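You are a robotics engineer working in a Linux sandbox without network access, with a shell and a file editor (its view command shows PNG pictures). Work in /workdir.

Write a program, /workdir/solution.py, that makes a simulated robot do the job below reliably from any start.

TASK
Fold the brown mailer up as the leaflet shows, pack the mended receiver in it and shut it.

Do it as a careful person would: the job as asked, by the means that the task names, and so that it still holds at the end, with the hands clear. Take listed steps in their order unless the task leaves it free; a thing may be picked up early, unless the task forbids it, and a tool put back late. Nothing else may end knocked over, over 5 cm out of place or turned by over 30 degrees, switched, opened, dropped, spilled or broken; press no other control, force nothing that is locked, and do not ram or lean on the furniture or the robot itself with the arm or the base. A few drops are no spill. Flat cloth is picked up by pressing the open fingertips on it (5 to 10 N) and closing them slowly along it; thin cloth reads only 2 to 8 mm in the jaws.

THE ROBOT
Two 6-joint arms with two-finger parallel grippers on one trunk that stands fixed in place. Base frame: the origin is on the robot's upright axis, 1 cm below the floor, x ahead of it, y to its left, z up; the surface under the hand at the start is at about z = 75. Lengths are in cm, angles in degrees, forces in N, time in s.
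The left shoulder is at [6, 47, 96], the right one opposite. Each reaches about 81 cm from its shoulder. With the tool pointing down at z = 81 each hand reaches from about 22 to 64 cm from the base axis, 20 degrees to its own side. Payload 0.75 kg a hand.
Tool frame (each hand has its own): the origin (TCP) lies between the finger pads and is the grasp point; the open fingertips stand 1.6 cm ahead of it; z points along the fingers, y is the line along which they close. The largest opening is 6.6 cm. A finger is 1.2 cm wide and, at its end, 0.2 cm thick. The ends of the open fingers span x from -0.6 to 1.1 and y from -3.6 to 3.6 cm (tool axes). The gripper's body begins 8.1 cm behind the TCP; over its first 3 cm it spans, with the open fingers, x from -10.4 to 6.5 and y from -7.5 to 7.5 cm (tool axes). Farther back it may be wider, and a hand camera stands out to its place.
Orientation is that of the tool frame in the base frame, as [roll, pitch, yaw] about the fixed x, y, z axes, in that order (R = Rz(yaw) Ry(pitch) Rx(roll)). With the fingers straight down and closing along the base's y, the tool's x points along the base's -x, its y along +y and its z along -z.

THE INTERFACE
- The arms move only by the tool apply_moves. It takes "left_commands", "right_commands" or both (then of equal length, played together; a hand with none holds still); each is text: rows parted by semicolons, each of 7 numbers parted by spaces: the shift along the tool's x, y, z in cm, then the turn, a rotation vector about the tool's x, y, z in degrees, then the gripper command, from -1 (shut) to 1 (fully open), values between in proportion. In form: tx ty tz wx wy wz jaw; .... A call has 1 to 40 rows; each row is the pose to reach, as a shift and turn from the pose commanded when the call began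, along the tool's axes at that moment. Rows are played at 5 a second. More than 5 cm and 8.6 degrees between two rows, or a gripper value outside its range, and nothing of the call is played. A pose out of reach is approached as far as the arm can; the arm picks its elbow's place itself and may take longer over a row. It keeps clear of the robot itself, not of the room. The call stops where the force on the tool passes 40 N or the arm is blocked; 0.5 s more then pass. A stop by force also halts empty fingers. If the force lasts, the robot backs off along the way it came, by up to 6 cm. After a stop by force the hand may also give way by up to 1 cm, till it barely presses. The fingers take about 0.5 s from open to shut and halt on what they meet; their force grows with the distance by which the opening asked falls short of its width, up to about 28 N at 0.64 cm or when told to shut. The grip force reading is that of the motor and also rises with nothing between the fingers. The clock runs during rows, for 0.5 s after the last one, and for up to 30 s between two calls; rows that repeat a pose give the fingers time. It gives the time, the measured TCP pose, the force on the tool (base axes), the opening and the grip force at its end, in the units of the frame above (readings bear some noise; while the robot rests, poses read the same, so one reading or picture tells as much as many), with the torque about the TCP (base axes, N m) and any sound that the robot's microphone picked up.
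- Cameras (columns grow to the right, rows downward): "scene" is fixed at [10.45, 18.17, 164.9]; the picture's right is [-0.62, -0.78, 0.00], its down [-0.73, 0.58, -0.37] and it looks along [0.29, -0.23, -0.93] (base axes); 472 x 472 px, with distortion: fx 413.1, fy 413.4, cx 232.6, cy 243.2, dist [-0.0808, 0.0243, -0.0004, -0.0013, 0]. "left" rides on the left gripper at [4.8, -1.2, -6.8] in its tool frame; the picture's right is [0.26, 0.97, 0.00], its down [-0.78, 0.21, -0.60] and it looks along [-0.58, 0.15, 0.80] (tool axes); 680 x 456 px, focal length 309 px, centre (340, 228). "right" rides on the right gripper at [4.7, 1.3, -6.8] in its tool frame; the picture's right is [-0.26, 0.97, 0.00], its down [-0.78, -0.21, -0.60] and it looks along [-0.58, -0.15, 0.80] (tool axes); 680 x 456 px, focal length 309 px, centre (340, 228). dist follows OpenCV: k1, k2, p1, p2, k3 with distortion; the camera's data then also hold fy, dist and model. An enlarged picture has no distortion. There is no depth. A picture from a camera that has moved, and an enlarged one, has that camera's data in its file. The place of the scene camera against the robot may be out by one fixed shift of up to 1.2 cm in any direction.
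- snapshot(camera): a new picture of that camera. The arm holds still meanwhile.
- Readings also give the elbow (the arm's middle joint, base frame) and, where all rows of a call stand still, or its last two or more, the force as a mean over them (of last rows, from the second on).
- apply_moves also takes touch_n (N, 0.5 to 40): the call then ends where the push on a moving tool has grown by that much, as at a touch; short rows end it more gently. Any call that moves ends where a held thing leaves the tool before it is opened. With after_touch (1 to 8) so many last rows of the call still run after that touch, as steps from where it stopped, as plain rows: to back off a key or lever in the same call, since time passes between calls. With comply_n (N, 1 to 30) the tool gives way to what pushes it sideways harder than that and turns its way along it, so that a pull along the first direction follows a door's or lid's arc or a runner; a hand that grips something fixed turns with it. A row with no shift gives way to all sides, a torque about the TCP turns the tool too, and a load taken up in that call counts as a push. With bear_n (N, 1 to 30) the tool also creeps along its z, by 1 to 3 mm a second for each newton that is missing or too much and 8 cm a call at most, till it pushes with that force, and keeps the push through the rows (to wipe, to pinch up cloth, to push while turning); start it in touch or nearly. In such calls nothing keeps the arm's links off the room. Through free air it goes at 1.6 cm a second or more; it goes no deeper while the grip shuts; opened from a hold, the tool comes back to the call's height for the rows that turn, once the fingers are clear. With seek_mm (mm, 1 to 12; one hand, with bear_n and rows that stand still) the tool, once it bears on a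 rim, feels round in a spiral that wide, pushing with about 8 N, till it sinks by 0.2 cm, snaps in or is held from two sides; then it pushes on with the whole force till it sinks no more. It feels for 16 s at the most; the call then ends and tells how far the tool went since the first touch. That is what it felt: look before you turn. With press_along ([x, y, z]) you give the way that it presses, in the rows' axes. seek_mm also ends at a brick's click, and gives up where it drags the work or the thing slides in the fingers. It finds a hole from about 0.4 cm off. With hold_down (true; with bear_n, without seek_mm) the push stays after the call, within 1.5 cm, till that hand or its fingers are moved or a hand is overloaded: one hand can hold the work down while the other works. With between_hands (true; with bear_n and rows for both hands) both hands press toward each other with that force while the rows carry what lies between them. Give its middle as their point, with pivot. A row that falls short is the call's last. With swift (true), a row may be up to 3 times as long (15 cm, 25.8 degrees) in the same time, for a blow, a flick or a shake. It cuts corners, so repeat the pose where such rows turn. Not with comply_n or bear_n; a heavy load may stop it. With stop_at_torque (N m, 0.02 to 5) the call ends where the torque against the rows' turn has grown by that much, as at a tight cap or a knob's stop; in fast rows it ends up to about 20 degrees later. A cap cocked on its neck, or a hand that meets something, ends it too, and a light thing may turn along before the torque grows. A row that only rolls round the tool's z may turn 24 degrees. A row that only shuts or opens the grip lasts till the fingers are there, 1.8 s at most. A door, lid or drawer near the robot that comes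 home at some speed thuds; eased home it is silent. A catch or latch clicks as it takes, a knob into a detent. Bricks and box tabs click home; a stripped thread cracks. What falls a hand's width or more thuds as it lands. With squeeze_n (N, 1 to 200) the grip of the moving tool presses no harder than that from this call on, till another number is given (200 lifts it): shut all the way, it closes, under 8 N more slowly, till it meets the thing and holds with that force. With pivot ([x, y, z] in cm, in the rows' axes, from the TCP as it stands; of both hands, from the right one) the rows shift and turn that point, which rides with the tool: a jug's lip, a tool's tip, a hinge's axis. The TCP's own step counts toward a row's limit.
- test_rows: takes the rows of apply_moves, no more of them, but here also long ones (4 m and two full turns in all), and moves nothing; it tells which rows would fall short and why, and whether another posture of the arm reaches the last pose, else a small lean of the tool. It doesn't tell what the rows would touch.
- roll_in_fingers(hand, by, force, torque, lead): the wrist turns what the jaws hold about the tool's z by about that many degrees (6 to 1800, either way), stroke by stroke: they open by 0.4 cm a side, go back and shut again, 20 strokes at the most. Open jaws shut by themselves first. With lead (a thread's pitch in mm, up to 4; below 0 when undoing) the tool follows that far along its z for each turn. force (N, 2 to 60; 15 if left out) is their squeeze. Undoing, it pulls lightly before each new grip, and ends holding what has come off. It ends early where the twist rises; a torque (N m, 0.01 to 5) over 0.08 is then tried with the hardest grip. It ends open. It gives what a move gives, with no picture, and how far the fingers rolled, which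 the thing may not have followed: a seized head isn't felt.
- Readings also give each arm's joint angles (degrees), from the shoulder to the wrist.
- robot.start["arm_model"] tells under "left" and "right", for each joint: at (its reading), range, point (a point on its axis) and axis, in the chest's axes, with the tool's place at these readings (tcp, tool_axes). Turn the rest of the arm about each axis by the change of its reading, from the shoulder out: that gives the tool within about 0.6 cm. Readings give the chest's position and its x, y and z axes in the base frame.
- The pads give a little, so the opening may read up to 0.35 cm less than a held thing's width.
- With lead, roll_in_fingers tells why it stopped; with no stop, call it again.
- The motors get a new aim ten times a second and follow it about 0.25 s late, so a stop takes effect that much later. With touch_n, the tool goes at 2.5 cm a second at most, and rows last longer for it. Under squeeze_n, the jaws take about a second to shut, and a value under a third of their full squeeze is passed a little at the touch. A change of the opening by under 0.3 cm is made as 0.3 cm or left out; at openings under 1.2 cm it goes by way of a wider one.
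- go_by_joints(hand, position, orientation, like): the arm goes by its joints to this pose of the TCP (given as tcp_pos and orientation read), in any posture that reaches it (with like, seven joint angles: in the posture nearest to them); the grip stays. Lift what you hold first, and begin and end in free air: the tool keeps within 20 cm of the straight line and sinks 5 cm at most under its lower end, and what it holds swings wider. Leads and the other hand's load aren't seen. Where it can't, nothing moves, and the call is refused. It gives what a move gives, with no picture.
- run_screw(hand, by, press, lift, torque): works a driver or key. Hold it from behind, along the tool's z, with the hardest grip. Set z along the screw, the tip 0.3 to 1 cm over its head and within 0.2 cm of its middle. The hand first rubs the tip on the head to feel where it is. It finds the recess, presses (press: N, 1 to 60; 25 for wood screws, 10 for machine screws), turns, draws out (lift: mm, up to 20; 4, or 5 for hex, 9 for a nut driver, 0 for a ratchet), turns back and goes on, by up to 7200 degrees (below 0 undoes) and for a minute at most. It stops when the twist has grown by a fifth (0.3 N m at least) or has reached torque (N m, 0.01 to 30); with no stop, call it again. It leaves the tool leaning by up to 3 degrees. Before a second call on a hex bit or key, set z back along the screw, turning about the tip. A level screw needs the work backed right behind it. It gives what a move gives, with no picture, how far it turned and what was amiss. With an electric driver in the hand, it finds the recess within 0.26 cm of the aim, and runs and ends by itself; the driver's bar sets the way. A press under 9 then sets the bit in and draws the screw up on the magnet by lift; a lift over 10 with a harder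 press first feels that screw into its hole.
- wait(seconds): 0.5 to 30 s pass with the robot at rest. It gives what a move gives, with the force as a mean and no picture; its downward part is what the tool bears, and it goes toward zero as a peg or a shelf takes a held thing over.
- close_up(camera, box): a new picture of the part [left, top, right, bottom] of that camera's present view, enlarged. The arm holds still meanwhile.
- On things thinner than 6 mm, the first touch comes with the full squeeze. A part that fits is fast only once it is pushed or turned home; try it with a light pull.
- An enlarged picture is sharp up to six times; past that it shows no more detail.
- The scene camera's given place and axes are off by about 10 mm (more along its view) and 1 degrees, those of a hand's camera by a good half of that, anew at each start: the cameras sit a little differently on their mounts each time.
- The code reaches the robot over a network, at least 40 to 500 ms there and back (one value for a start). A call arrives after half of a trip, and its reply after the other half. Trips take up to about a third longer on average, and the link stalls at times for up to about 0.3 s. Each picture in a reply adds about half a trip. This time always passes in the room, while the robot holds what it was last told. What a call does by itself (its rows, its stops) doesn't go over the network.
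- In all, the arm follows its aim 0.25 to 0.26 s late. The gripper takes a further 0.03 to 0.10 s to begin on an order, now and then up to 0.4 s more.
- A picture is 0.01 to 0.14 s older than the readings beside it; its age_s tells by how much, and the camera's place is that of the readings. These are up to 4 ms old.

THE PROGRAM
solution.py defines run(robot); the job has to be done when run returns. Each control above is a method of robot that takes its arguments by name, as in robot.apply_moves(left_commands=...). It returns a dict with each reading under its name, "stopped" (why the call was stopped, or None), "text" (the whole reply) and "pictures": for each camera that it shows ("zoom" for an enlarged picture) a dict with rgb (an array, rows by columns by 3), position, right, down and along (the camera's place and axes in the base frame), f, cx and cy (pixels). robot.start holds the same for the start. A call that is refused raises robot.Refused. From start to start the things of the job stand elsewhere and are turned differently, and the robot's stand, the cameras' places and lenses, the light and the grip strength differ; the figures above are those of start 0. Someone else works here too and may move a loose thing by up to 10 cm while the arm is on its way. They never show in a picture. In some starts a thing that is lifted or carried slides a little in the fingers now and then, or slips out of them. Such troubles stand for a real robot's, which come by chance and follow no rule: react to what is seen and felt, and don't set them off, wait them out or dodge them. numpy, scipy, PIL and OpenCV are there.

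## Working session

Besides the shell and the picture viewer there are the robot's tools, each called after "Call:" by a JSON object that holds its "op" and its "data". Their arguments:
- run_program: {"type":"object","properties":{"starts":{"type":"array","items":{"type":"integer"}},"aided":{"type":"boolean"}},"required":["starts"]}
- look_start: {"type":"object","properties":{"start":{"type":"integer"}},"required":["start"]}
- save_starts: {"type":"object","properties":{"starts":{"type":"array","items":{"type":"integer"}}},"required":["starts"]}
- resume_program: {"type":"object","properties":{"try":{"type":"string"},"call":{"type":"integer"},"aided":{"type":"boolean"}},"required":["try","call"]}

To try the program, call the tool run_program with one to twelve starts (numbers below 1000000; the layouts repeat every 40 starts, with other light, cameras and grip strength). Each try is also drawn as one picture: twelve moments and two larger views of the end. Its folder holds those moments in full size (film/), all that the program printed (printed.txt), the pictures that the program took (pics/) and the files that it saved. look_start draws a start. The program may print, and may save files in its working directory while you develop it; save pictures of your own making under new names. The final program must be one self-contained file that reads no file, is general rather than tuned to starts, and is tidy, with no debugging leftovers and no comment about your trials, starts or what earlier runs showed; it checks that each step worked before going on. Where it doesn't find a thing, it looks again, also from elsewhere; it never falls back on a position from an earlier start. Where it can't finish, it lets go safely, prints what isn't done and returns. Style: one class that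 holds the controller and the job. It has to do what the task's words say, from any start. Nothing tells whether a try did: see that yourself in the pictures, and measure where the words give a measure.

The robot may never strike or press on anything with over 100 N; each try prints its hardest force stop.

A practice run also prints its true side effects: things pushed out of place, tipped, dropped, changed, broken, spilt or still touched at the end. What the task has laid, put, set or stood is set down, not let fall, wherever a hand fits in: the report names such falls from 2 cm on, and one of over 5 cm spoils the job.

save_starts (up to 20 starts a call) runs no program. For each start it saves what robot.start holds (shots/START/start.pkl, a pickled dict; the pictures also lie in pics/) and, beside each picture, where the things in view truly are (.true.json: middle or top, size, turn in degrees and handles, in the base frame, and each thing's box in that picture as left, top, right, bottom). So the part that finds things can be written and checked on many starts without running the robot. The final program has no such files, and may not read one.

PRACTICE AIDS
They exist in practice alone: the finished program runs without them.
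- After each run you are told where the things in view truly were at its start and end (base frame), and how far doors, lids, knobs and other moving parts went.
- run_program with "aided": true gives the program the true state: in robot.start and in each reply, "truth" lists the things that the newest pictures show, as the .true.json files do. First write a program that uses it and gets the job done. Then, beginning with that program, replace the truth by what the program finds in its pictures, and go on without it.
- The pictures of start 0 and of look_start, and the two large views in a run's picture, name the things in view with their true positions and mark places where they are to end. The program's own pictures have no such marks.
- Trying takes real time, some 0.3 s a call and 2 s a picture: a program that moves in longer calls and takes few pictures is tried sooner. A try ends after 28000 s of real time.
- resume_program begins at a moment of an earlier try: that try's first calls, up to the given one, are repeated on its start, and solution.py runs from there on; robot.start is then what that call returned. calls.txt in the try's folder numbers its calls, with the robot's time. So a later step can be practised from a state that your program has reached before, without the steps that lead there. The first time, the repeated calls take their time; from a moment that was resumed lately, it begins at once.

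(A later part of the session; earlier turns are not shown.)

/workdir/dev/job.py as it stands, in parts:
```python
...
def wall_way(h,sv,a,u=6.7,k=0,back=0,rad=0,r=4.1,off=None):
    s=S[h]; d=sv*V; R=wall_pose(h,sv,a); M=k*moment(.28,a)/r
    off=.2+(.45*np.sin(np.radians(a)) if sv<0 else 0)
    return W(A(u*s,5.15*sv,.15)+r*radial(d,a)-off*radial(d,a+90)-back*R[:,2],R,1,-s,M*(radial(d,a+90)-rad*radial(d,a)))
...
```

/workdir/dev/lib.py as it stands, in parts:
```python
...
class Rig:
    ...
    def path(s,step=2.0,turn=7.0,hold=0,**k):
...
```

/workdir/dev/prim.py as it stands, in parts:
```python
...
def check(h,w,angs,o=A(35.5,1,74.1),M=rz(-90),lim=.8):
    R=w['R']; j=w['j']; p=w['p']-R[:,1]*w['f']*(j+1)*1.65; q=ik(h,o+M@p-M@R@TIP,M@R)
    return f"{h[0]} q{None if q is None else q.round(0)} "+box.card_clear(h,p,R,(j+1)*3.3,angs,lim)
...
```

```bash
cd /workdir && cat dev/world.py dev/prim.py dev/job.py
```

```text
from lib import *
from kin import *
from vis import *
import box
np.set_printoptions(precision=2,suppress=True,linewidth=200)
CAM=lambda m:np.column_stack([m['right'],m['down'],m['along']])
def calibrate(h,shots,o,M,log=print):
    mx=fit_mount(h,[p['rgb'] for p,_ in shots])[0]; mc=moved(nominal_cam(h),mx); D=[]
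    for p,r in shots:
        t=np.array(r[h+'_tcp_pos']); R=Rot.from_euler('xyz',r[h+'_orientation'],degrees=True).as_matrix(); q=q6(r,h)
        p=dict(p,position=t+R@mc['position'],**{k:R@mc[k] for k in('right','down','along')})
        f=fit_cam(p,o,M,t)
        if f is None or f[1]<100 or f[2]>.4: continue
        m=moved(p,f[0],t); D.append((q,t,R,m['position'],CAM(m),jac(h,q),grav(h,q)))
    def f(x):
        out=[]
        for q,t,R,mp,mR,J,g in D:
            t2,R2=apply(x,t,R,J,g)
            out+=[*(t2+R2@mc['position']-mp)/.06,*Rot.from_matrix(R2@CAM(mc)@mR.T).as_rotvec(degrees=True)/.15]
        return np.r_[out,x/np.r_[[1.]*6,[.15]*3,[.5]*3,[.3]*6]]
    x=least_squares(f,np.zeros(18)).x
    log(h,len(D),x,(f(x)[:-18].reshape(-1,6)*np.r_[[.06]*3,[.15]*3]).std(0))
    return x,mc
def apply(x,t,R,J,g):
    d=J@np.radians(x[:6]+x[12:18]*g); Rt=Rot.from_rotvec(d[3:]).as_matrix()@R
    return t+d[:3]+Rt@x[6:9],Rt@Rot.from_rotvec(x[9:12],degrees=True).as_matrix()
def lean(h,out,fwd,spin=0):
    """tool axes in the mailer frame: body leans to own side by out, toward the lid by fwd; spin 0: jaws along v, camera on own side"""
    s=-SIDE[h]; z=-unit([s*np.tan(np.radians(out)),np.tan(np.radians(fwd)),1])
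    return frame(z,rz(s*spin)@[0,-s,0])

TIP=np.array([.28,0,1.6])
SAG=np.array([0,.16,.12,.7,.7,0]); W0=np.array([.15,.3,.25,.17,.2,.17]); W1=np.array([0,.08,.09,0,0,0])
COMP=np.degrees(1/np.array([43,265,227,78,37,10.4]))
def W(p=None,R=None,j=None,f=0,F=None,n=None): return dict(p=p,R=R,j=j,f=f,F=F,n=n)
class World(Rig):
    """poses are fingertip poses in the mailer frame"""
    def setup(s,cal,o=None,M=None):
        s.cal=cal; s.o,s.M=s.truth_frame() if o is None else (o,M); s.des={}; s.F={h:np.zeros(3) for h in H}; s.sg={}; s.qd={}
        for h in H:
            s.sync(h,[38,30*SIDE[h],95],rz(-90)@lean(h,20,0)); s.des[h]=s.now(h); s.sg[h]=np.zeros(6); s.qd[h]=q6(s.r,h)
    def true(s,h,t,R):
        q=ik(h,t,R)
        if q is None: raise RuntimeError(f'{h} cannot reach {t}')
        return apply(s.cal[h][0],t,R,jac(h,q),grav(h,q))
    def read(s,h,t,R):
        a,A=t,R
        for _ in range(2): b,B=s.true(h,a,A); a=a+t-b; A=R@B.T@A
        return a,A
    def now(s,h):
        t,R=s.true(h,*s.meas(h)); return s.M.T@(t+R@TIP-s.o),s.M.T@R
    def tip(s,h,f=0):
        p,R=s.now(h); return p+R[:,1]*f*s.r[h+'_finger_gap']/2
    def go(s,step=1.5,turn=6.,hold=1,**k):
        """waypoint: dict(p,R,j,f,F,n)"""
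        ways={h:k.pop(h) for h in H if h in k}
        ways={h:[w] if isinstance(w,dict) else w for h,w in ways.items()}
        rows={h:[] for h in ways}; cur={h:(*s.des[h],s.jaw[h],s.F[h]) for h in ways}
        for i in range(max(len(w) for w in ways.values())):
            tg={}; n=1
            for h,w in ways.items():
                t=w[min(i,len(w)-1)]
                p,R,j,F=(cur[h][j] if t.get(c) is None else np.asarray(t[c],float) for j,c in enumerate('pRjF'))
                if t.get('f'): p=p-R[:,1]*t['f']*(j+1)*1.65
                tg[h]=(p,R,j,F*np.ones(3))
                n=max(n,t.get('n') or 1,int(np.ceil(np.linalg.norm(p-cur[h][0])/step-1e-6)),int(np.ceil(np.degrees(Rot.from_matrix(cur[h][1].T@R).magnitude())/turn-1e-6)),int(np.ceil(np.linalg.norm(F-cur[h][3])/3)),int(np.ceil(abs(j-cur[h][2])/.5)))
            far=max(np.linalg.norm(tg[h][0]-cur[h][0]) for h in ways)/n
            for h in ways:
                w=Rot.from_matrix(cur[h][1].T@tg[h][1]).as_rotvec()
                for j in [*range(1,n),*([n-.45,n-.2,n-.07] if far>.9 and i==max(len(w) for w in ways.values())-1 else []),n]:
                    f=j/n; m=lambda i:cur[h][i]*(1-f)+tg[h][i]*f
                    rows[h].append((m(0),cur[h][1]@Rot.from_rotvec(w*f).as_matrix(),float(np.clip(m(2),-1,1)),m(3)))
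            cur=tg
        out={}; N=len(next(iter(rows.values())))
        c=min(box.clearance({h:(*rows[h][i][:2],(rows[h][i][2]+1)*3.3) if h in rows else (*s.des[h],(s.jaw[h]+1)*3.3) for h in H}) for i in range(N-1,-1,-4))
        if c[0]<.6: s.log('  clearance',s.n+1,round(c[0],1),c[1])
        for h in rows:
            out[h]=[]; warned=False
            for p,R,j,F in rows[h]+[rows[h][-1]]*hold:
                Rw=s.M@R; q=ik(h,*s.read(h,s.o+s.M@p-Rw@TIP,Rw)); g=grav(h,q); Fw=s.M@F/100
                if (q[4]<8 or abs(q[5])>170) and not warned: s.log('  wrist',h,p,q); warned=True
                s.sg[h]=np.clip(s.sg[h]+(q-s.qd[h])/.05,-1,1); s.qd[h]=q
                out[h].append((*fk(h,q-SAG*g+s.sg[h]*(W0+W1*abs(g))+COMP*(jac(h,q).T@np.r_[Fw,np.cross(Rw@TIP,Fw)])),j))
            s.des[h]=cur[h][:2]; s.F[h]=cur[h][3]
        return s.play(out,**k)
    def reframe(s,o,M):
        for h in H: s.des[h]=(M.T@(s.o+s.M@s.des[h][0]-o),M.T@s.M@s.des[h][1]); s.F[h]=M.T@s.M@s.F[h]
        s.o,s.M=o,M
    def relocate(s):
        P={'front wall':(0,-5.15),'back wall':(0,5.15),'left outer wall':(-8.32,0),'right outer wall':(8.32,0)}
        a=[(0,0)]; b=[s.T['brown mailer']['centre'][:2]]
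        for k,p in P.items():
            if 'brown mailer '+k in s.seen: a.append(p); b.append(s.T['brown mailer '+k]['pivot'][:2])
        a=np.array(a,float)@[1,1j]; b=np.array(b)@[1,1j]; z=((b-b.mean())*(a-a.mean()).conj()).sum()+30*np.exp(1j*np.radians(s.T['brown mailer']['yaw'])); z/=abs(z); c=b.mean()-z*a.mean()
        s.reframe(np.array([c.real,c.imag,s.o[2]]),rz(np.degrees(np.angle(z))))
    def load_est(s,h):
        """force the tip exerts, from the joints' deflection"""
        q=ik(h,*s.meas(h)); g=grav(h,q); e=ik(h,*s.cmd[h])+SAG*g-q; J=jac(h,q); w=W0+W1*abs(g)
        A=COMP[:,None]*(J[:3].T+np.cross(J[3:].T,s.meas(h)[1]@TIP))/100
        return s.M.T@np.linalg.lstsq(A/w[:,None],e/w-s.sg[h],rcond=None)[0]
    def look(s,tag,p=(0,0,2),half=16,f=(0,0),cam=None):
        if cam: s.snap(cam)
        else: s.zoom(s.o+s.M@np.array(p,float),half)
        s.log(s.n,tag,*[f"{h[0].upper()}{s.tip(h,f[i]).round(1)} e{(s.now(h)[0]-s.des[h][0]).round(1)} F{s.load_est(h).round(1)}".replace('  ',' ').replace('[ ','[') for i,h in enumerate(H)],s.angles())
        s.rec[-1]['view']=dict(tag=tag,hands={h:(*s.now(h),s.r[h+'_finger_gap']) for h in H},T=dict(s.T),o=s.o,M=s.M)
        s.keep(); s.save()
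    def keep(s):
        pickle.dump({k:getattr(s,k) for k in('cmd','jaw','cal','o','M','n','T','des','sg','qd','r','F')},open(f'state{s.n}.pkl','wb'))
    def load(s,f):
        for k,v in pickle.load(open(f,'rb')).items(): setattr(s,k,v)
def resume(robot,f):
    d=pickle.load(open('/workdir/runs/'+f+'.pkl','rb'))
    if 'left_tcp_pos' not in robot.start: robot.start={**d['r'],**robot.start}
    g=World(robot); g.load('/workdir/runs/'+f+'.pkl'); return g
from world import *
Z=np.array([0,0,1.]); U=np.array([1.,0,0]); V=np.array([0,1.,0])
A=lambda *a:np.array(a,float)
def radial(d,a): return np.cos(np.radians(a))*d+np.sin(np.radians(a))*Z
def ang(g,k): return g.T['brown mailer '+{b:a for a,b in SHORT.items()}[k]]['now']
def begin(robot):
    g=World(robot); g.setup(pickle.load(open('/workdir/dev/cal21.pkl','rb')),np.array([37.2,6.4,74.12]),rz(-94.8)); return g
def hold(g,h,u,v,R,F=14,j=1):
    g.go(**{h:[W(A(u,v,7),R,j,F=0),W(A(u,v,1))]},step=3); g.go(**{h:[W(A(u,v,.4)),W(F=-F*Z)]},step=.3)
def free(g,h,z=8):
    p=g.des[h][0]; g.go(**{h:[W(F=0),W(A(p[0],p[1],z))]},step=2)
def test(g,**k):
    a={}
    for h,(p,R,j) in k.items():
        Rw=g.M@R; t,Q=g.read(h,g.o+g.M@p-Rw@TIP,Rw); p0,R0=g.cmd[h]
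        a[h+'_commands']=' '.join(f'{v:.4f}' for v in [*(R0.T@(t-p0)),*Rot.from_matrix(R0.T@Q).as_rotvec(degrees=True),j])
    return g.call('test_rows',**a)['text']
S={'left':-1,'right':1}
OTHER={'left':'right','right':'left'}
def drag(g,x,y,yaw,u=12,v=0):
    P={h:A(S[h]*u,v,.3) for h in H}
    g.go(**{h:[W(P[h]+7*Z,lean(h,25,0),-1,F=0),W(P[h]+.8*Z)] for h in H},step=3)
    g.go(**{h:[W(P[h]),W(F=-8*Z)] for h in H},step=.3)
    P={h:A(*g.now(h)[0][:2],.3) for h in H}
    g.reframe(A(x,y,g.o[2]),rz(yaw)); e={h:P[h]-g.des[h][0] for h in H}
    g.go(**{h:W(P[h],lean(h,25,0),F=-8*Z+2.5*unit(e[h])) for h in H},step=.8)
    for i in range(3):
        e={h:(P[h]-g.now(h)[0])*[1,1,0] for h in H}; g.log('drag',e)
        if max(np.linalg.norm(x) for x in e.values())<.5: break
        g.go(**{h:W(g.des[h][0]+e[h]) for h in H},step=.3)
    g.go(**{h:[W(A(*g.now(h)[0][:2],.3),F=-5*Z),W(F=0),W(g.now(h)[0]+1.5*Z,n=2),W(P[h]+7*Z)] for h in H})
def edge_lift(g,h,c,d,L,R,J,f,top,push=7.5,down=13,rep=None,turn=None):
    """c: hinge point in line with the push, d: outward, L: distance of the edge"""
    o=OTHER[h]
    g.go(**{h:[W(c+(L+.5)*d+6*Z,R,J,f,0),W(c+(L+.5)*d+1*Z,R,J,f)]},step=3)
    g.go(**{h:[W(c+(L+.4)*d,R,J,f),W(F=-3*Z)]},step=.3); rep and rep('planted')
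    g.go(**{h:[W(c+L*d,R,J,f,-2*d-3*Z),W(F=-push*d-2*Z)],o:[W(F=-down*Z+2*d),W(F=-down*Z+push*d)]},step=.2); rep and rep('pushed')
    for a in [5,*range(10,top+1,10)]:
        r=radial(d,a); Q=R if turn is None else rv(np.cross(d,Z),turn(a))@R
        g.go(**{h:W(c+L*r,Q,J,f,-push*r),o:W(F=-down*Z+(push-1.5)*d*np.cos(np.radians(a)))},step=.25,hold=0); rep and rep(a)
def pinch_lift(g,h,c,d,L,R,top,down=15,N=6,span=6.05,drop=.16):
    """c: hinge point (z 0.15), d: outward, L: distance of the edge, R: upright tool"""
    ax=np.cross(d,Z); P=c+(L-span)*d+.15*Z
    def at(a,F,gap=None,dz=0,less=0):
        e=c+L*radial(d,a)-drop*radial(d,a+90)-P; t=np.degrees(np.arctan2(e[2],e@d)); gap=gap or np.linalg.norm(e)
        return W(P+unit(e)*gap/2+dz*Z,rv(ax,t)@R,(gap-less)/3.3-1,F=-F*Z)
    g.go(**{h:[at(0,0,6.6,5),at(0,0,6.6,1)]},step=3)
    for i in range(4):
        g.go(**{h:[at(0,0,6.6),at(0,down,6.6)]},step=.3)
        g.go(**{h:at(0,down,less=.8)},hold=4,squeeze_n=N); gap=g.r[h+'_finger_gap']; grip=g.r[h+'_grip_force']
        g.go(**{h:[at(a,down,less=span-gap+.6) for a in range(10,top+1,10)]},turn=4.5,hold=0)
        ok=g.r[h+'_grip_force']>1.5; g.log(' pinch',gap,grip,g.r[h+'_finger_gap'],g.r[h+'_grip_force'],g.angles())
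        g.go(**{h:[at(top,3,6.6),at(top,0,6.6,1.5),at(0,0,6.6,4)]},squeeze_n=200); g.log('  free',g.angles())
        if ok: return True
        g.snap(h); g.relocate(); g.go(**{h:at(0,0,6.6,1)})

def wedge_wall(g,h,sv,rep):
    s=S[h]; o=OTHER[h]; d=sv*V; c=A(0,5.15*sv,.15); R=lean(h,55,0)
    def at(a,u,r=4.2,R=R,off=.45): return W(c+s*u*U+r*radial(d,a)-off*radial(d,a+90),R,-1)
    hold(g,o,-2*s,-1*sv,lean(o,50,0),10,-1)
    g.go(**{h:[W(A(s*15,9.2*sv,7),R,-1),W(A(s*13.6,9.0*sv,1.5))]},step=3)
    g.go(**{h:[W(A(s*13.2,9.0*sv,.55))]},step=.4); rep('low')
    g.go(**{h:[W(A(s*10,9.1*sv,.6))]},step=.4); rep('in')
    g.go(**{h:[W(A(s*7.7,9.2*sv,.7))]},step=.4); rep('under'); g.look('under')
    for a,u in ((30,7.5),(45,7.2),(60,7),(75,6.7),(90,6.5),(105,6.3),(120,6.3),(135,6.3)):
        g.go(**{h:at(a,u)},step=.5,hold=0); rep(a)
    g.look('135')
    g.go(**{o:[W(F=0),W(g.des[o][0]+A(-2*s,0,1)),W(A(-16*s,0,3))]},step=2); rep('unheld')
    for a in (150,160,170):
        g.go(**{h:at(a,6.3,R=lean(h,45,0))},step=.5,hold=0); rep(a)
    g.look('170')
    g.go(**{h:[at(a,6.3) for a in (150,130,110,90,70)]},step=.8); rep('rel')
    g.go(**{h:[at(60,16),W(A(s*18,7*sv,9))]},step=2); g.look('done'); g.relocate()

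def low(R): return -np.sign(R[2,1])
def dig(g,h,c,d,L,R,top,push=5,rep=None):
    """lift a flat flap by its edge with the lower finger"""
    f=low(R); z0=(.21*abs(R[2,1])-.15)*Z
    g.go(**{h:[W(c+(L+.6)*d+4*Z,R,1,f,0),W(c+(L+.4)*d+Z,R,1,f)]},step=3)
    g.go(**{h:[W(c+(L+.3)*d+z0,R,1,f),W(F=-2*Z),W(c+L*d+z0,R,1,f,-push*d-1.5*Z)]},step=.3)
    g.go(**{h:[W(c+L*radial(d,a)+z0,R,1,f,-push*radial(d,a)) for a in np.linspace(0,top,6)[1:]]},step=.2); rep and rep('dug')
    g.go(**{h:[W(F=0),W(c+(L+.7)*radial(d,top),R,1,f)]},step=.5); rep and rep('let go')
def raise_wall(g,h,sv,rep,top=95):
    s=S[h]; d=sv*V; c=A(0,5.15*sv,.15); R=lean(h,61,0,-90*sv); f=low(R)
    dig(g,h,A(7.99*s,7.0*sv,.15),s*U,4.69,lean(h,10,0,-90*sv),27,4,rep=rep)
    g.go(**{h:[W(A(13.4*s,7.9*sv,1.2),R,1,f)]}); g.go(**{h:[W(A(13.2*s,7.9*sv,.33),R,1,f)]},step=.3); rep('low')
    g.go(**{h:[W(A(11.5*s,8.1*sv,.35),R,1,f)]},step=.4); rep('in')
    g.go(**{h:[W(A(9.5*s,8.8*sv,.5),R,1,f),W(A(7.6*s,9.2*sv,.55),rz(12*s*sv)@R,1,f)]},step=.4); rep('in')
    def at(a,u=7.3,k=0,r=4.1,off=.3): return W(c+s*u*U+r*radial(d,a)-off*radial(d,a+90),rz(12*s*sv)@lean(h,61-7*a/90,0,-sv*max(0,90-a)),1,f,k*(.8+.025*a)*radial(d,a+90))
    for a,u in ((15,7.5),(25,7.4),(40,7.4),(55,7.4),(70,7.3),(85,7.3),(top,7.3)):
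        g.go(**{h:at(a,u,1)},step=.5); rep(a)
        if ang(g,'BW' if sv>0 else 'FW')<a-20: raise RuntimeError('lost')
    g.look('up')
    g.go(**{h:[at(80),at(65),at(50),at(50,14.5)]},step=1); rep('out')
    g.go(**{h:W(A(s*18,7*sv,9))},step=2)
def overfold(g,h,sv,rep,top=168):
    s=S[h]; o=OTHER[h]; d=sv*V; c=A(0,5.15*sv,.15)
    def at(a,u=6.3,k=0,r=4.2,off=.45): return W(c+s*u*U+r*radial(d,a)-off*radial(d,a+90),rz(s*sv*np.interp(a,[90,130],[20,0]))@lean(h,np.interp(a,[120,165],[52,40]),0),-1,0,k*(.4+.028*a)*radial(d,a+90))
    g.go(**{h:[W(A(s*17,10*sv,7),at(30)['R'],-1),at(25,14)]},step=2)
    g.go(**{h:[at(25,9),at(35,7.5),at(50,6.6)]},step=.6); rep('behind')
    for a in (65,80,95,110,125,135): g.go(**{h:at(a,k=min(1,(a-45)/50))},step=.5,hold=0); rep(a)
    g.look('135')
    g.go(**{o:[W(F=0),W(g.des[o][0]+A(-2*s,0,1)),W(A(-17*s,g.des[o][0][1],2))]},step=2); rep('unheld')
    for a in (150,160,top): g.go(**{h:at(a,k=1)},step=.5,hold=0); rep(a)
    g.look('top')
    g.go(**{h:[at(a) for a in (150,130,110,90,70)]},step=.8); rep('rel')
    g.go(**{h:[at(60,16),W(A(s*18,7*sv,9))]},step=2); g.look('done'); g.relocate()
def guarded(f):
    def run(robot):
        try: f(robot)
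        except Exception as e:
            import traceback; print('ABORT',repr(e),[f'{t.name}:{t.lineno}' for t in traceback.extract_tb(e.__traceback__)])
    return run
def check(h,w,angs,o=A(35.5,1,74.1),M=rz(-90),lim=.8):
    R=w['R']; j=w['j']; p=w['p']-R[:,1]*w['f']*(j+1)*1.65; q=ik(h,o+M@p-M@R@TIP,M@R)
    return f"{h[0]} q{None if q is None else q.round(0)} "+box.card_clear(h,p,R,(j+1)*3.3,angs,lim)
def wall_grip(h,sv,a,j,psi=40,back=0,F=0):
    s=S[h]; d=sv*V; R=rv(np.cross(d,Z),a-90)@lean(h,90-psi,0)
    return W(A(6.6*s,5.15*sv,.15)+4.0*radial(d,a)-back*R[:,2],R,j,0,F)
def wall_press(h,sv,a,k=0,off=.45,u=4,r=4.2):
    s=S[h]; d=sv*V; R=rv(np.cross(d,Z),np.interp(a,[90,165],[-35,20]))@lean(h,25,0)
    return W(A(u*s,5.15*sv,.15)+r*radial(d,a)-off*radial(d,a+90),R,-1,0,-k*Z)
def mix(a,keys,Rs): return Slerp(keys,Rot.from_matrix(Rs))(np.clip(a,keys[0],keys[-1])).as_matrix()
def wall_push(h,sv,a,k=0,off=.2,u=6.7,r=4.1,back=0,ar=None):
    s=S[h]; d=sv*V; ar=a if ar is None else ar
    flat=lambda a:rv(np.cross(d,Z),a-90)@lean(h,55,0)
    R=mix(ar,[30,90,125,168],[flat(32),flat(80),rz(50*s*sv)@lean(h,42,0),rz(65*s*sv)@lean(h,20,0)])
    M=k*.28*(.44*a+6)/r
    return W(A(u*s,5.15*sv,.15)+r*radial(d,a)-off*radial(d,a+90)-back*R[:,2],R,1,-s*sv,M*(radial(d,a+90)-np.interp(a,[120,160],[.7,.3])*radial(d,a)))
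from prim import *
def moment(k,a): return k*min(a,.44*a+6)
def wall_pose(h,sv,a):
    s=S[h]
    if sv<0: return rz(-s*np.interp(a,[0,60],[12,22]))@lean(h,np.interp(a,[0,40,140],[61,58,45]),0,-90)
    flat=lambda a:rv(U,a-90)@lean(h,55,0)
    return mix(a,[0,35,90,135],[rz(12*s)@lean(h,61,0,-90),flat(42),flat(80),rz(45*s)@lean(h,42,0)])
def wall_way(h,sv,a,u=6.7,k=0,back=0,rad=0,r=4.1,off=None):
    s=S[h]; d=sv*V; R=wall_pose(h,sv,a); M=k*moment(.28,a)/r
    off=.2+(.45*np.sin(np.radians(a)) if sv<0 else 0)
    return W(A(u*s,5.15*sv,.15)+r*radial(d,a)-off*radial(d,a+90)-back*R[:,2],R,1,-s,M*(radial(d,a+90)-rad*radial(d,a)))
def start_wall(g,h,sv,top,rep):
    s=S[h]; R=lean(h,61,0,-90); f=-s
    dig(g,h,A(7.99*s,7.0*sv,.15),s*U,4.69,lean(h,10,0,-90),29,4,rep=rep)
    g.go(**{h:[W(A(13.4*s,7.9*sv,1.2),R,1,f)]}); g.go(**{h:[W(A(13.2*s,7.9*sv,.33),R,1,f),W(A(11.5*s,8.1*sv,.35),R,1,f),W(A(9.5*s,8.8*sv,.45),R,1,f),W(A(7.6*s,9.2*sv,.45),wall_pose(h,sv,0),1,f)]},step=.4); rep('in')
    for a in (15,35,55,top):
        g.go(**{h:wall_way(h,sv,a,7.5,1)},step=.5); rep(a)
        if ang(g,'BW' if sv>0 else 'FW')<a-20: raise RuntimeError('lost')
    g.go(**{h:[wall_way(h,sv,a,7.8) for a in (60,45,28)]+[wall_way(h,sv,25,7.8,back=8)]},step=1); rep('out')
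def set_wall(g,h,sv,rep,wait=15):
    g.go(**{h:[wall_way(h,sv,24,back=9),wall_way(h,sv,24,back=4)]},step=2); g.go(**{h:wall_way(h,sv,24)},step=.8); rep('in')
    for a in (40,55,70,85,100,115,130,140):
        g.go(**{h:wall_way(h,sv,a,k=min(1,(a-35)/45),rad=.9)},step=.5,hold=0); rep(a)
    g.go(**{h:W(F=g.F[h]-10*Z-3*sv*V)}); g.call('wait',seconds=wait); rep('pressed')
    g.go(**{h:[wall_way(h,sv,a,k=max(0,a-80)/55) for a in (135,120,105,90,68)]},step=.8); rep('rel')
    g.go(**{h:wall_way(h,sv,68,back=11)})
def reporter(g,h,lim=2):
    def rep(t):
        e=g.now(h)[0]-g.des[h][0]; g.log(t,e.round(1),g.angles())
        if np.linalg.norm(e)>lim: g.look('off'); raise RuntimeError('off')
    return rep
```

```bash
cd /workdir && cat dev/box.py dev/kin.py dev/vis.py; cat show; cat solution.py
```

```text
import numpy as np
from lib import rv,rz
from scipy.spatial import ConvexHull
def sym(h): return h+[(-u,v) for u,v in h[::-1] if u!=0]
def mir(h): return h+[(u,-v) for u,v in h[::-1]]
EAR=[(7.99,5.45),(12.25,5.45),(12.68,5.9),(12.68,8.65),(10.2,10.1),(7.99,10.25)]
WING=[(7.21,10.65),(7.9,10.8),(8.6,11.15),(9.25,11.65),(10.15,12.65),(11.0,13.95),(11.57,15.0),(11.57,18.25),(7.21,19.85)]
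PAN={'base':(None,None,None,sym([(8.32,-5.15),(8.32,5.15)])),
 'FW':('base',(0,-5.15),(-1,0),sym([(0,-9.35),(.55,-9.5),(.95,-9.9),(1.12,-10.45),(8,-10.45),(8,-5.15)])),
 'BW':('base',(0,5.15),(1,0),sym([(8,5.15),(8,10.46)])),
 'LID':('BW',(0,10.46),(1,0),sym([(7.25,10.46),(7.25,20.4)])),
 'tk':('LID',(0,20.4),(1,0),sym([(6.75,20.4),(6.75,22.95),(6.58,23.8),(6.1,24.5),(5.39,24.98),(4.5,25.15)]))}
for s,l,L in ((1,'r','R'),(-1,'l','L')):
    m=lambda P:[(s*u,v) for u,v in P][::s]
    PAN[l+'fe']=('FW',(7.99*s,0),(0,-s),m([(u,-v) for u,v in EAR[::-1]])); PAN[l+'be']=('BW',(7.99*s,0),(0,-s),m(EAR)); PAN[l+'w']=('LID',(7.21*s,0),(0,-s),m(WING))
    PAN[L+'O']=('base',(8.32*s,0),(0,-s),m(mir([(8.32,-5.15),(8.85,-5.32),(13.63,-5.32)])))
    PAN[L+'T']=(L+'O',(13.63*s,0),(0,-s),m(mir([(13.63,-4.9),(14.31,-4.87)])))
    PAN[L+'I']=(L+'T',(14.31*s,0),(0,-s),m(mir([(14.31,-4.87),(19.33,-4.57),(19.33,-1.15),(19.63,-.8)])))
def frames(ang):
    F={'base':(np.eye(3),np.zeros(3))}
    for n,(par,pv,ax,_) in PAN.items():
        if par:
            R=rv([*ax,0],ang.get(n,0)); c=np.array([*pv,.15]); A,t=F[par]; F[n]=(A@R,t+A@(c-R@c))
    return F
def polys(ang,z=.15):
    return {n:np.column_stack([PAN[n][3],np.full(len(PAN[n][3]),z)])@R.T+t for n,(R,t) in frames(ang).items()}
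def bx(x,y,z): return np.array([(a,b,c) for a in x for b in y for c in z],float)
def hand_parts(h,gap):
    """convex parts in tool axes, origin at the fingertips"""
    f=np.vstack([bx((-.2,.78),(0,.21),(1.6,)),bx((-2.0,1.85),(.46,2.3),(-3.6,)),bx((-2.65,2.7),(.6,2.6),(-5,)),bx((-2,2),(.65,2.6),(-7.6,))])+[0,gap/2,0]
    cy=-1.4 if h=='left' else 1.4
    P=[f,f*[1,-1,1],bx((-3.2,2),(-7.5,7.5),(-8.1,-10.8)),bx((4.2,6.5),(cy-1.1,cy+1.1),(-7,-9.4)),bx((-11,-5.5),(-2.4,2.4),(-10.5,-15)),bx((-3,3),(-3,3),(-10.8,-22))]
    return [p-[.28,0,1.6] for p in P]
import functools
@functools.lru_cache(None)
def hulls(h,gap):
    out=[]
    for P in hand_parts(h,gap):
        C=ConvexHull(P); E={tuple(sorted((t[i],t[i-1]))) for t in C.simplices for i in range(3)}
        out.append((np.vstack([np.linspace(P[a],P[b],int(np.linalg.norm(P[a]-P[b])/.7)+2) for a,b in E]),np.unique(C.equations.round(4),axis=0)))
    return out
NAMES=['f+','f-','rail','cam','dummy','body']
def inside(Q,h,p,R,gap):
    q=(Q-p)@R; return min(((q@e[:,:3].T+e[:,3]).max(1).min(),NAMES[i]) for i,(_,e) in enumerate(hulls(h,round(gap*2)/2)))
def clearance(hands):
    out=[]
    for h,o in (('left','right'),('right','left')):
        p,R,gap=hands[h]
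        for i,(P,_) in enumerate(hulls(h,round(gap*2)/2)):
            Q=P@R.T+p; d,n=inside(Q,o,*hands[o]); out.append((d,f'{h} {NAMES[i]}/{n}'))
            if i>1: out.append((Q[:,2].min(),f'{h} {NAMES[i]}/table'))
    return min(out)
import cv2
@functools.lru_cache(None)
def cloud(n):
    P=np.array(PAN[n][3],float); out=[np.linspace(a,b,int(np.linalg.norm(a-b)/.25)+2) for a,b in zip(P,np.roll(P,-1,0))]
    G=np.stack(np.meshgrid(*[np.arange(P[:,i].min(),P[:,i].max(),.35) for i in (0,1)]),-1).reshape(-1,2)
    out.append(np.array([g for g in G if cv2.pointPolygonTest(P.astype(np.float32),tuple(g),False)>0]).reshape(-1,2))
    Q=np.vstack(out); return np.column_stack([Q,np.full(len(Q),.15)])
def card_clear(h,p,R,gap,ang,lim=.8):
    out=[]
    for n,(A,t) in frames(ang).items():
        Q=cloud(n)@A.T+t; q=(Q-p)@R
        for i,(_,e) in enumerate(hulls(h,round(gap*10)/10)):
            D=(q@e[:,:3].T+e[:,3]).max(1)-.15
            if D.min()<lim: out.append((round(float(D.min()),2),n,NAMES[i],round(float(-q[D.argmin(),2]),1)))
    for i,(P,_) in enumerate(hulls(h,round(gap*10)/10)):
        z=(P@R.T+p)[:,2].min()
        if z<lim: out.append((round(float(z),2),'table',NAMES[i],0))
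    return ' '.join(f'{n}/{a}@{d}:{c}' for c,n,a,d in sorted(out))
import numpy as np
from scipy.spatial.transform import Rotation as Rot
SIDE={'left':1,'right':-1}
def Rz(a): c,s=np.cos(a),np.sin(a); return np.array([[c,-s,0],[s,c,0],[0,0,1.]])
def Ry(a): c,s=np.cos(a),np.sin(a); return np.array([[c,0,s],[0,1.,0],[-s,0,c]])
def q6(r,h): return np.array(r[h+'_joint angles'])[[0,1,3,4,5,6]]
def fk(h,q,full=False):
    s=-SIDE[h]; a=np.radians(q); p0=np.array([6,-47*s,96.])
    R0=Rz(s*a[0]); R1=R0@Ry(a[1]); p1=p0+R1@[5.955,0,30]; R2=R1@Ry(a[2]); p2=p1+R2[:,2]*30
    R3=R2@Rz(s*a[3]); R4=R3@Ry(a[4]); R5=R4@Rz(s*a[5]); p=p2+R5[:,2]*19.97
    if full: return p,R5,np.array([p0,p0,p1,p2,p2,p2]),np.array([R0[:,2]*s,R1[:,1],R2[:,1],R2[:,2]*s,R3[:,1],R4[:,2]*s])
    return p,R5
def ik(h,p,R,flip=False):
    s=-SIDE[h]; w=p-R[:,2]*19.97-[6,-47*s,96.]; y=np.arctan2(w[1],w[0]); r=np.hypot(w[0],w[1]); d=np.hypot(r,w[2]); L=np.hypot(30,5.955); b=np.arctan2(5.955,30)
    c=(d*d-L*L-900)/(60*L)
    if abs(c)>1: return None
    e=np.arccos(c); a1=np.arctan2(r,w[2])-np.arctan2(30*np.sin(e),L+30*np.cos(e))-b; a2=e+b
    W=(Rz(y)@Ry(a1+a2)).T@R; f=-1 if flip else 1
    a4=f*np.arccos(np.clip(W[2,2],-1,1)); a3=np.arctan2(f*W[1,2],f*W[0,2]); a5=np.arctan2(f*W[2,1],-f*W[2,0])
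    return np.degrees([s*y,a1,a2,s*a3,a4,s*a5])
def jac(h,q):
    p,R,P,A=fk(h,q,True); return np.vstack([np.cross(A,p-P).T,A.T])
def grav(h,q):
    """gravity torque about each joint, N m (rough masses)"""
    p,R,P,A=fk(h,q,True)
    ms=[(0.79,P[1]+(P[2]-P[1])*.69,1),(0.32,P[2]+(P[3]-P[2])*.45,2),(0.41,P[2]+(P[3]-P[2])*.86,3),(0.12,P[3]+R[:,2]*4.7,4),(0.6,P[3]+R[:,2]*10.5-R[:,0]*1.5,5)]
    t=np.zeros(6)
    for m,c,k in ms: t[:k+1]+=(np.cross(c-P[:k+1],[0,0,-.0981*m])*A[:k+1]).sum(1)
    return t
import numpy as np, cv2
from scipy.spatial.transform import Rotation as Rot
from scipy.optimize import least_squares
from scipy.ndimage import map_coordinates
from lib import project,unit,rz
HALF=[(0,-9.35),(0.55,-9.5),(0.95,-9.9),(1.12,-10.45),(8.0,-10.45),(8.0,-10.25),(10.2,-10.1),(12.68,-8.65),(12.68,-5.9),(12.25,-5.45),(12.25,-5.32),(13.63,-5.32),(13.63,-4.9),(19.33,-4.57),(19.33,-1.15),(19.63,-0.8),(19.63,0.8),(19.33,1.15),(19.33,4.57),(13.63,4.9),(13.63,5.32),(12.25,5.32),(12.25,5.45),(12.68,5.9),(12.68,8.65),(10.2,10.1),(8.0,10.25),(8.0,10.46),(7.25,10.46),(7.25,10.65),(7.9,10.8),(8.6,11.15),(9.25,11.65),(10.15,12.65),(11.0,13.95),(11.57,15.0),(11.57,18.25),(7.25,19.85),(7.25,20.4),(6.75,20.4),(6.75,22.95),(6.58,23.8),(6.1,24.5),(5.39,24.98),(4.5,25.15),(0,25.15)]
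OUT=np.array(HALF+[(-u,v) for u,v in HALF[-2:0:-1]])
def samples(poly,step=0.5,minlen=0.6):
    P=[];N=[]
    for a,b in zip(poly,np.roll(poly,-1,0)):
        L=np.linalg.norm(b-a)
        if L<minlen: continue
        n=max(1,int(L/step)); d=(b-a)/L
        for t in (np.arange(n)+.5)/n: P.append(a+(b-a)*t); N.append([d[1],-d[0]])
    return np.array(P),np.array(N)
def moved(pic,x,about=None):
    R=Rot.from_rotvec(x[3:6],degrees=True).as_matrix(); q=dict(pic)
    c=pic['position'] if about is None else about
    q['position']=c+R@(pic['position']-c)+x[:3]
    for k in('right','down','along'): q[k]=R@pic[k]
    return q
def maps(pic):
    f=cv2.GaussianBlur(pic['rgb'].astype(np.float32),(0,0),0.7)
    return f[...,0]-f[...,2], f.max(2)
def find_edges(pic,P,N,reach,mp):
    warm,val=mp
    a=project(pic,P); T=np.cross([0,0,1.],N); t=project(pic,P+T*.05)-a; t/=np.linalg.norm(t,axis=1)[:,None]
    n=np.column_stack([t[:,1],-t[:,0]]); n*=np.sign(((project(pic,P+N*.05)-a)*n).sum(1))[:,None]
    s=np.arange(-reach-3,reach+3.1,0.5); q=a[:,None]+s[None,:,None]*n[:,None]-0.5
    w=map_coordinates(warm,[q[...,1],q[...,0]],order=1,cval=np.nan); v=map_coordinates(val,[q[...,1],q[...,0]],order=1,cval=0)
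    g=np.nan_to_num(w[:,4:-8]-w[:,8:-4]); vin=v[:,:-12]; vout=v[:,12:]
    ok=(vout>0.3*vin)&(np.nan_to_num(w[:,:-12])>0.12*vin)&(np.nan_to_num(w[:,12:],nan=999)<0.5*np.nan_to_num(w[:,:-12])*vout/(vin+1))
    sc=g*ok/(1+(s[6:-6]/reach)**2); k=sc.argmax(1); i=np.arange(len(k))
    good=(sc[i,k]>8)&(k>0)&(k<g.shape[1]-1)&((P-pic['position'])@pic['along']>2)
    k=np.clip(k,1,g.shape[1]-2); den=g[i,k-1]-2*g[i,k]+g[i,k+1]
    d=s[6:-6][k]+np.clip(0.25*(g[i,k-1]-g[i,k+1])/np.minimum(den,-1e-3),-.5,.5)
    return a+d[:,None]*n,n,good
def fit_cam(pic,o,M,about=None,x0=None):
    P2,N2=samples(OUT); P=o+np.column_stack([P2,np.full(len(P2),.3)])@M.T; N=np.column_stack([N2,np.zeros(len(N2))])@M.T
    mp=maps(pic); x=np.zeros(6) if x0 is None else x0
    for reach in (40,30,20,12,8,5,3,3):
        e,n,g=find_edges(moved(pic,x,about),P,N,reach,mp)
        if g.sum()<15: return None
        f=lambda x:np.r_[((project(moved(pic,x,about),P[g])-e[g])*n[g]).sum(1),x*np.r_[[.5]*3,[.1]*3]*reach/6]
        x=least_squares(f,x,loss='cauchy',f_scale=reach/5).x
    r=f(x)[:-6]
    return x,g.sum(),np.median(abs(r)),(P2[g],N2[g],r)

FING=np.array([[1.427,4.804,-1.51],[.776,3.514,1.6],[.776,3.3,1.6],[-.204,3.3,1.6],[-1.27,3.582,-1.51]])
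def nominal_cam(h):
    s=1 if h=='left' else -1
    al=unit([-.5764,.153*s,.8027]); ri=np.array([.256*s,.9667,0]); ri=unit(ri-al*(ri@al))
    return dict(position=np.array([4.77,-1.28*s,-6.78]),right=ri,down=np.cross(al,ri),along=al,f=308.8,cx=340.,cy=228.)
def finger_samples(F):
    P=[];T=[]
    for sg in (1,-1):
        G=F*[1,sg,1]
        for a,b,n in ((0,1,14),(2,3,10),(3,4,14)):
            for t in np.linspace(.1,.9,n): P.append(G[a]+(G[b]-G[a])*t); T.append((G[b]-G[a])*sg)
    return np.array(P),np.array(T)
def finger_edges(cam,val,F,shift=None,reach=6):
    P,T=finger_samples(F); a=project(cam,P); t=project(cam,P+T*.01)-a; t/=np.linalg.norm(t,axis=1)[:,None]; n=np.column_stack([-t[:,1],t[:,0]])
    at=lambda q:map_coordinates(val,[q[...,1]-.5,q[...,0]-.5],order=1,mode='nearest')
    if shift:
        S=np.stack(np.meshgrid(np.arange(-shift,shift+1,2),np.arange(-shift,shift+1,2)),-1).reshape(-1,1,2); k=len(a)//2
        for sl in (slice(0,k),slice(k,None)):
            sc=np.clip(at(a[sl]+S+3*n[sl])-at(a[sl]+S-3*n[sl]),-.6,.6).sum(1); a[sl]+=S[sc.argmax(),0]
    s=np.arange(-reach,reach+.1,.5); w=np.exp(at(a[:,None]+s[None,:,None]*n[:,None])); g=w[:,3:]-w[:,:-3]; k=g.argmax(1); i=np.arange(len(k))
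    good=(k>0)&(k<g.shape[1]-1)&(g[i,k]>10); k=np.clip(k,1,g.shape[1]-2)
    d=s[k]+.75+np.clip(.25*(g[i,k-1]-g[i,k+1])/np.minimum(g[i,k-1]-2*g[i,k]+g[i,k+1],-1e-3),-.5,.5)
    return a+d[:,None]*n,n,good
def fit_mount(h,rgbs,F=None):
    F=FING if F is None else F
    val=np.log(np.max([cv2.GaussianBlur(r.astype(np.float32).mean(2),(0,0),.7) for r in rgbs],0)+8)
    cam=nominal_cam(h); x=np.zeros(6); P,_=finger_samples(F)
    for sh,reach in ((70,6),(10,5),(0,4),(0,3)):
        e,n,g=finger_edges(moved(cam,x),val,F,sh,reach)
        f=lambda x:np.r_[((project(moved(cam,x),P[g])-e[g])*n[g]).sum(1),x*1.0]
        x=least_squares(f,x,loss='soft_l1').x
    return x,(e,n,g),np.median(abs(f(x)[:-6]))
#!/bin/bash
# show [cols] [width] [run] : log + montage of the latest run
R=${3:-$(ls -d runs/* | sort -V | tail -1)}; echo $R; cut -c1-330 $R/log.txt; tail -5 $R/printed.txt
python3 tmp/mont.py tmp/a.png ${1:-5} ${2:-320} $(ls $R/pics/*.png | grep -v '/000_')
import sys; sys.path.insert(0,'/workdir/dev')
from prim import *
@guarded
def run(robot):
    g=resume(robot,'041_start21/state52')
    h='left'; o='right'
    def rep(t):
        e=g.now(h)[0]-g.des[h][0]; g.log(t,e.round(1),ang(g,'BW'),g.angles(),g.force(h),g.r['clock'])
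    def down(top,F=0):
        g.go(left=[wall_push(h,1,a,(a-70)/65) for a in (80,95,110,125,top)],step=.6); 
        if F: g.go(left=W(F=g.F[h]-F*Z))
        rep('top')
    def up(): g.go(left=[wall_push(h,1,a,(a-70)/70) for a in (135,120,105,90)]+[wall_push(h,1,66)],step=.8,hold=4); rep('rel')
    up()
    for t in (4,8,16,30,90):
        down(135)
        for i in range(int(np.ceil(t/30))): g.call('wait',seconds=min(t,30))
        up()
    g.go(left=wall_push(h,1,75,back=9)); free(g,o); g.look('done')
```

View /workdir/start0/pics/000_scene.png

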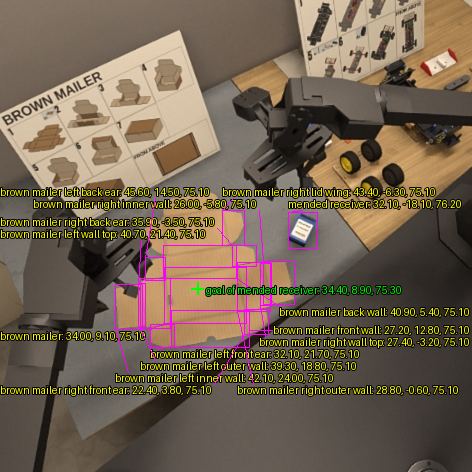

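```bash
cd /workdir && cat dev/draw.py dev/ana.py; cat tmp/mont.py; ls tmp | head -80; cat runs/041_start21/log.txt | cut -c1-250
```

```text
import sys; sys.path.insert(0,'/workdir/dev')
from ana import *
from box import *
def render(ang,hands,eye,at=(0,0,5),half=14,S=300,pose=(np.eye(3),np.zeros(3)),tag='',nparts=4):
    d=-unit(eye); r=unit(np.cross(d,[0,1e-3,1])); u=np.cross(r,d); B=np.array([r,-u,d]); k=S/2/half
    im=np.full((S,S,3),150,np.float32); Z=np.full((S,S),1e9); X,Y=np.meshgrid(np.arange(S),np.arange(S))
    def face(P,col,edge=False):
        q=(P-at)@B.T; q[:,:2]=q[:,:2]*k+S/2
        nn=sum(np.cross(a,b) for a,b in zip(P-P[0],np.roll(P,-1,0)-P[0])); nn=unit(nn)
        n=sum(np.cross(a,b) for a,b in zip(q-q[0],np.roll(q,-1,0)-q[0]))
        m=np.zeros((S,S),np.uint8); pts=[(q[:,:2]*16).astype(np.int32)]; cv2.fillPoly(m,pts,1,8,4)
        if edge: cv2.polylines(m,pts,True,2,1,8,4)
        yy,xx=np.nonzero(m)
        z=np.clip(q[0,2]-(n[0]*(xx-q[0,0])+n[1]*(yy-q[0,1]))/(n[2]+1e-9),q[:,2].min(),q[:,2].max()); e=m[yy,xx]==2; z=z-e*.1
        w=z<Z[yy,xx]; Z[yy[w],xx[w]]=z[w]; im[yy[w],xx[w]]=np.array(col)*(.6+.4*abs(nn@unit([.3,.5,.8])))*np.where(e[w],.3,1)[:,None]
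    for n,P in polys(ang).items(): face(P@pose[0].T+pose[1],(90,220,160) if n[-1]=='e' and n!='base' else (110,170,225) if n[-1] not in 'Iwk' else (150,150,255),True)
    for h,(p,R,gap) in hands.items():
        for part in hand_parts(h,gap)[:nparts]:
            Q=part@R.T+p
            for t in ConvexHull(Q).simplices: face(Q[t],(130,70,60) if h=='left' else (60,60,120))
    im=im.astype(np.uint8); cv2.putText(im,tag,(3,14),0,.45,(0,0,0)); return im
def view(v,eye,**k):
    T=v['T']; ang={b:T['brown mailer '+a]['now'] for a,b in SHORT.items() if 'brown mailer '+a in T}; m=T['brown mailer']
    return render(ang,v['hands'],eye,pose=(v['M'].T@rz(m['yaw']),v['M'].T@(np.array(m['centre'])-[0,0,.15]-v['o'])),tag=v['tag'],**k)
if __name__=='__main__':
    run=sorted(glob.glob('/workdir/runs/*'),key=lambda s:int(s.split('/')[-1].split('_')[0]))[-1] if sys.argv[1]=='-' else sys.argv[1]
    V=[r['view'] for r in pickle.load(open(run+'/rec.pkl','rb')) if 'view' in r]
    V=eval('V['+sys.argv[2]+']'); eyes=[eval(a) for a in sys.argv[3:]]
    mont([view(v,e) for v in V for e in eyes],'/workdir/tmp/b.png',6)
import sys; sys.path.insert(0,'/workdir/dev'); sys.path.insert(0,'/workdir/tmp')
from lib import *
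from mont import mont
import glob,os
def load(f):
    p={k:(np.array(v) if isinstance(v,list) else v) for k,v in json.load(open(f[:-4]+'.json')).items()}
    p['rgb']=cv2.imread(f)[:,:,::-1].copy(); p['file']=f; return p
def pics(run):
    fs=[f for f in sorted(glob.glob(run+'/pics/*.png')) if not os.path.basename(f).startswith('000')]
    rec=[r for r in pickle.load(open(run+'/rec.pkl','rb')) if 'cam' in r]
    fs=fs[-len(rec):]
    return [dict(load(f),rec=r) for f,r in zip(fs,rec)]
def pose(r,h): return np.array(r[h+'_tcp_pos']),Rot.from_euler('xyz',r[h+'_orientation'],degrees=True).as_matrix()
def rect(pic,o,a,b,ra,rb,ppc,grid=1):
    A,B=np.meshgrid(np.arange(ra[0],ra[1],1/ppc),np.arange(rb[1],rb[0],-1/ppc))
    uv=project(pic,o+A.reshape(-1,1)*a+B.reshape(-1,1)*b).reshape(*A.shape,2).astype(np.float32)-0.5
    im=cv2.remap(pic['rgb'][:,:,::-1].copy(),uv[...,0],uv[...,1],cv2.INTER_CUBIC)
    if grid:
        o2=im.copy()
        for x in range(int(np.ceil(ra[0])),int(ra[1])+1,grid):
            X=int(round((x-ra[0])*ppc)); cv2.line(o2,(X,0),(X,9999),(0,255,0) if x%5 else (0,0,255)); cv2.putText(im,str(x),(X+2,12),0,.4,(255,255,255));cv2.putText(o2,str(x),(X+2,12),0,.4,(255,255,255))
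        for y in range(int(np.ceil(rb[0])),int(rb[1])+1,grid):
            Y=int(round((rb[1]-y)*ppc)); cv2.line(o2,(0,Y),(9999,Y),(0,255,0) if y%5 else (0,0,255)); cv2.putText(im,str(y),(2,Y-2),0,.4,(255,255,255));cv2.putText(o2,str(y),(2,Y-2),0,.4,(255,255,255))
        im=cv2.addWeighted(im,.7,o2,.3,0)
    return im
import sys,numpy as np,cv2
def mont(files,out,cols=4,w=None,label=True):
    ims=[cv2.imread(f) if isinstance(f,str) else f for f in files]
    if w: ims=[cv2.resize(i,(w,int(i.shape[0]*w/i.shape[1])),interpolation=cv2.INTER_AREA) for i in ims]
    H=max(i.shape[0] for i in ims);W=max(i.shape[1] for i in ims)
    rows=(len(ims)+cols-1)//cols
    M=np.zeros((rows*H,cols*W,3),np.uint8)
    for k,i in enumerate(ims):
        i=i.copy()
        if label and isinstance(files[k],str): cv2.putText(i,files[k].split('/')[-1][:-4],(3,14),0,0.5,(0,255,255),1)
        M[k//cols*H:k//cols*H+i.shape[0],k%cols*W:k%cols*W+i.shape[1]]=i
    cv2.imwrite(out,M)
if __name__=='__main__':
    mont(sys.argv[4:],sys.argv[1],int(sys.argv[2]),int(sys.argv[3]) or None)
a.png
a1.py
a10.py
a2.py
a3.py
a4.py
a5.py
a6.py
a7.py
a8.py
a9.py
b.png
flat.png
geo.py
m0.png
m12.png
m24.png
m36.png
mont.py
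summ.py
t1.py
  clearance 40 0.5 left rail/table
in [ 0.1 -0.1 -0.1] BW=39 rbe=16 | [36.2, 0.8, 74.3] -90.0 t0 [-3.9 -5.3 30.7]
45 [-0.1  0.   0.1] BW=45 rbe=16 | [36.2, 0.8, 74.6] -90.0 t2 [-4.6 -6.6 32.1]
60 [-0.1  0.   0.2] BW=60 rbe=16 | [36.2, 0.8, 74.7] -89.0 t2 [-4.7 -5.7 33.6]
75 [-0.2 -0.1  0. ] BW=75 rbe=16 | [36.1, 0.8, 74.6] -89.0 t1 [-4.3 -4.7 31.4]
90 [-0.3  0.1 -0.2] BW=85 rbe=16 | [35.9, 0.9, 74.4] -88.0 t1 [-4.3 -3.6 29.7]
105 [-0.1 -0.1 -0.3] BW=100 rbe=15 | [35.8, 0.9, 74.3] -88.0 t0 [-3.2 -4.1 29.8]
120 [-0.1  0.  -0.3] BW=115 rbe=15 RO=-6 RT=3 RI=2 | [35.8, 0.9, 74.5] -88.0 t1 [-3.6 -3.1 30.3]
135 [-0.   0.  -0.2] BW=131 rbe=6 RO=-4 RT=2 RI=2 | [35.8, 0.9, 74.4] -88.0 t1 [-2.4 -3.5 31. ]
150 [0.  0.5 0.4] BW=135 rbe=3 RO=-3 | [35.8, 0.9, 74.4] -88.0 t1 [-3.4 -4.6 30. ]
160 [0.1 0.7 0.9] BW=138 lbe=-3 rbe=-2 | [35.8, 0.9, 74.3] -88.0 t0 [-4.5 -3.6 29.3]
168 [0.2 1.  1.2] BW=140 lbe=-6 rbe=-6 | [35.8, 0.9, 74.3] -88.0 t0 [-4.1 -3.5 29.5]
52 top L[-9.5 0.7 2.4] e[0.2 1. 1.2] F[-1.  -1.7 -13.6] R[14.6 0.  0.7] e[-0.4 0.  0.3] F[6.5 -4.9 -15.6] BW=140 lbe=-7 rbe=-6 | [35.8, 0.9, 74.3] -88.0 t0
rel [-0.3 -0.  -0.1] BW=76 | [35.8, 0.9, 74.3] -88.0 t0 [-3.9 -4.  30. ]
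56 done L[-14.  5.2 10.1] e[0.1 -0.1 0. ] F[-0.6 -0.2 0.8] R[14.8 -0.2 8.1] e[-0.2 -0.2 0.1] F[0. 1. 5.]  | [35.7, 0.9, 74.3] -88.0 t0
```

```bash
cd /workdir && cat > tmp/t1.py <<'E'
import sys; sys.path.insert(0,'/workdir/dev')
from job import *
h='left'
for a in (0,15,24,35,55,70,85,100,115,130,140):
    print(a,check(h,wall_way(h,-1,a,7.5 if a<24 else 6.7),{'FW':a,'lfe':16,'BW':0 if a<24 else 39},lim=.3))
E
python3 tmp/t1.py
```

```text
0 l q[ 52.  36. 135. 151.  52. -85.] lfe/f+@4.9:-0.78 FW/f+@0.7:-0.24 table/f+@0:-0.23
15 l q[ 53.  33. 135. 154.  49. -84.] lfe/f+@3.9:-0.66 FW/f+@0.4:-0.12
24 l q[ 55.  31. 134. 157.  46. -84.] lfe/f+@4.1:-0.79 FW/f+@1.2:-0.38
35 l q[ 56.  30. 134. 159.  43. -83.] lfe/f+@3.7:-0.62 FW/f+@1.2:-0.35
55 l q[ 57.  26. 133. 163.  36. -83.] lfe/f+@2.4:-0.28 FW/f+@1.2:-0.24
70 l q[ 56.  25. 132. 161.  31. -81.] lfe/f+@1.7:-0.14 FW/f+@1.2:-0.12
85 l q[ 55.  24. 130. 156.  27. -77.] FW/f+@0.9:-0.02 lfe/f+@1.1:-0.01
100 l q[ 53.  24. 127. 150.  23. -72.] FW/f+@0.0:0.06 lfe/f+@1.2:0.12
115 l q[ 52.  25. 124. 143.  20. -65.] FW/f+@-0.1:0.05 lfe/f+@0.7:0.2
130 l q[ 51.  26. 122. 135.  17. -58.] FW/f+@-0.1:-0.02 lfe/f+@0.6:0.26
140 l q[ 50.  27. 120. 130.  16. -53.] FW/f+@-0.1:-0.0 lfe/f+@0.6:0.27
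```

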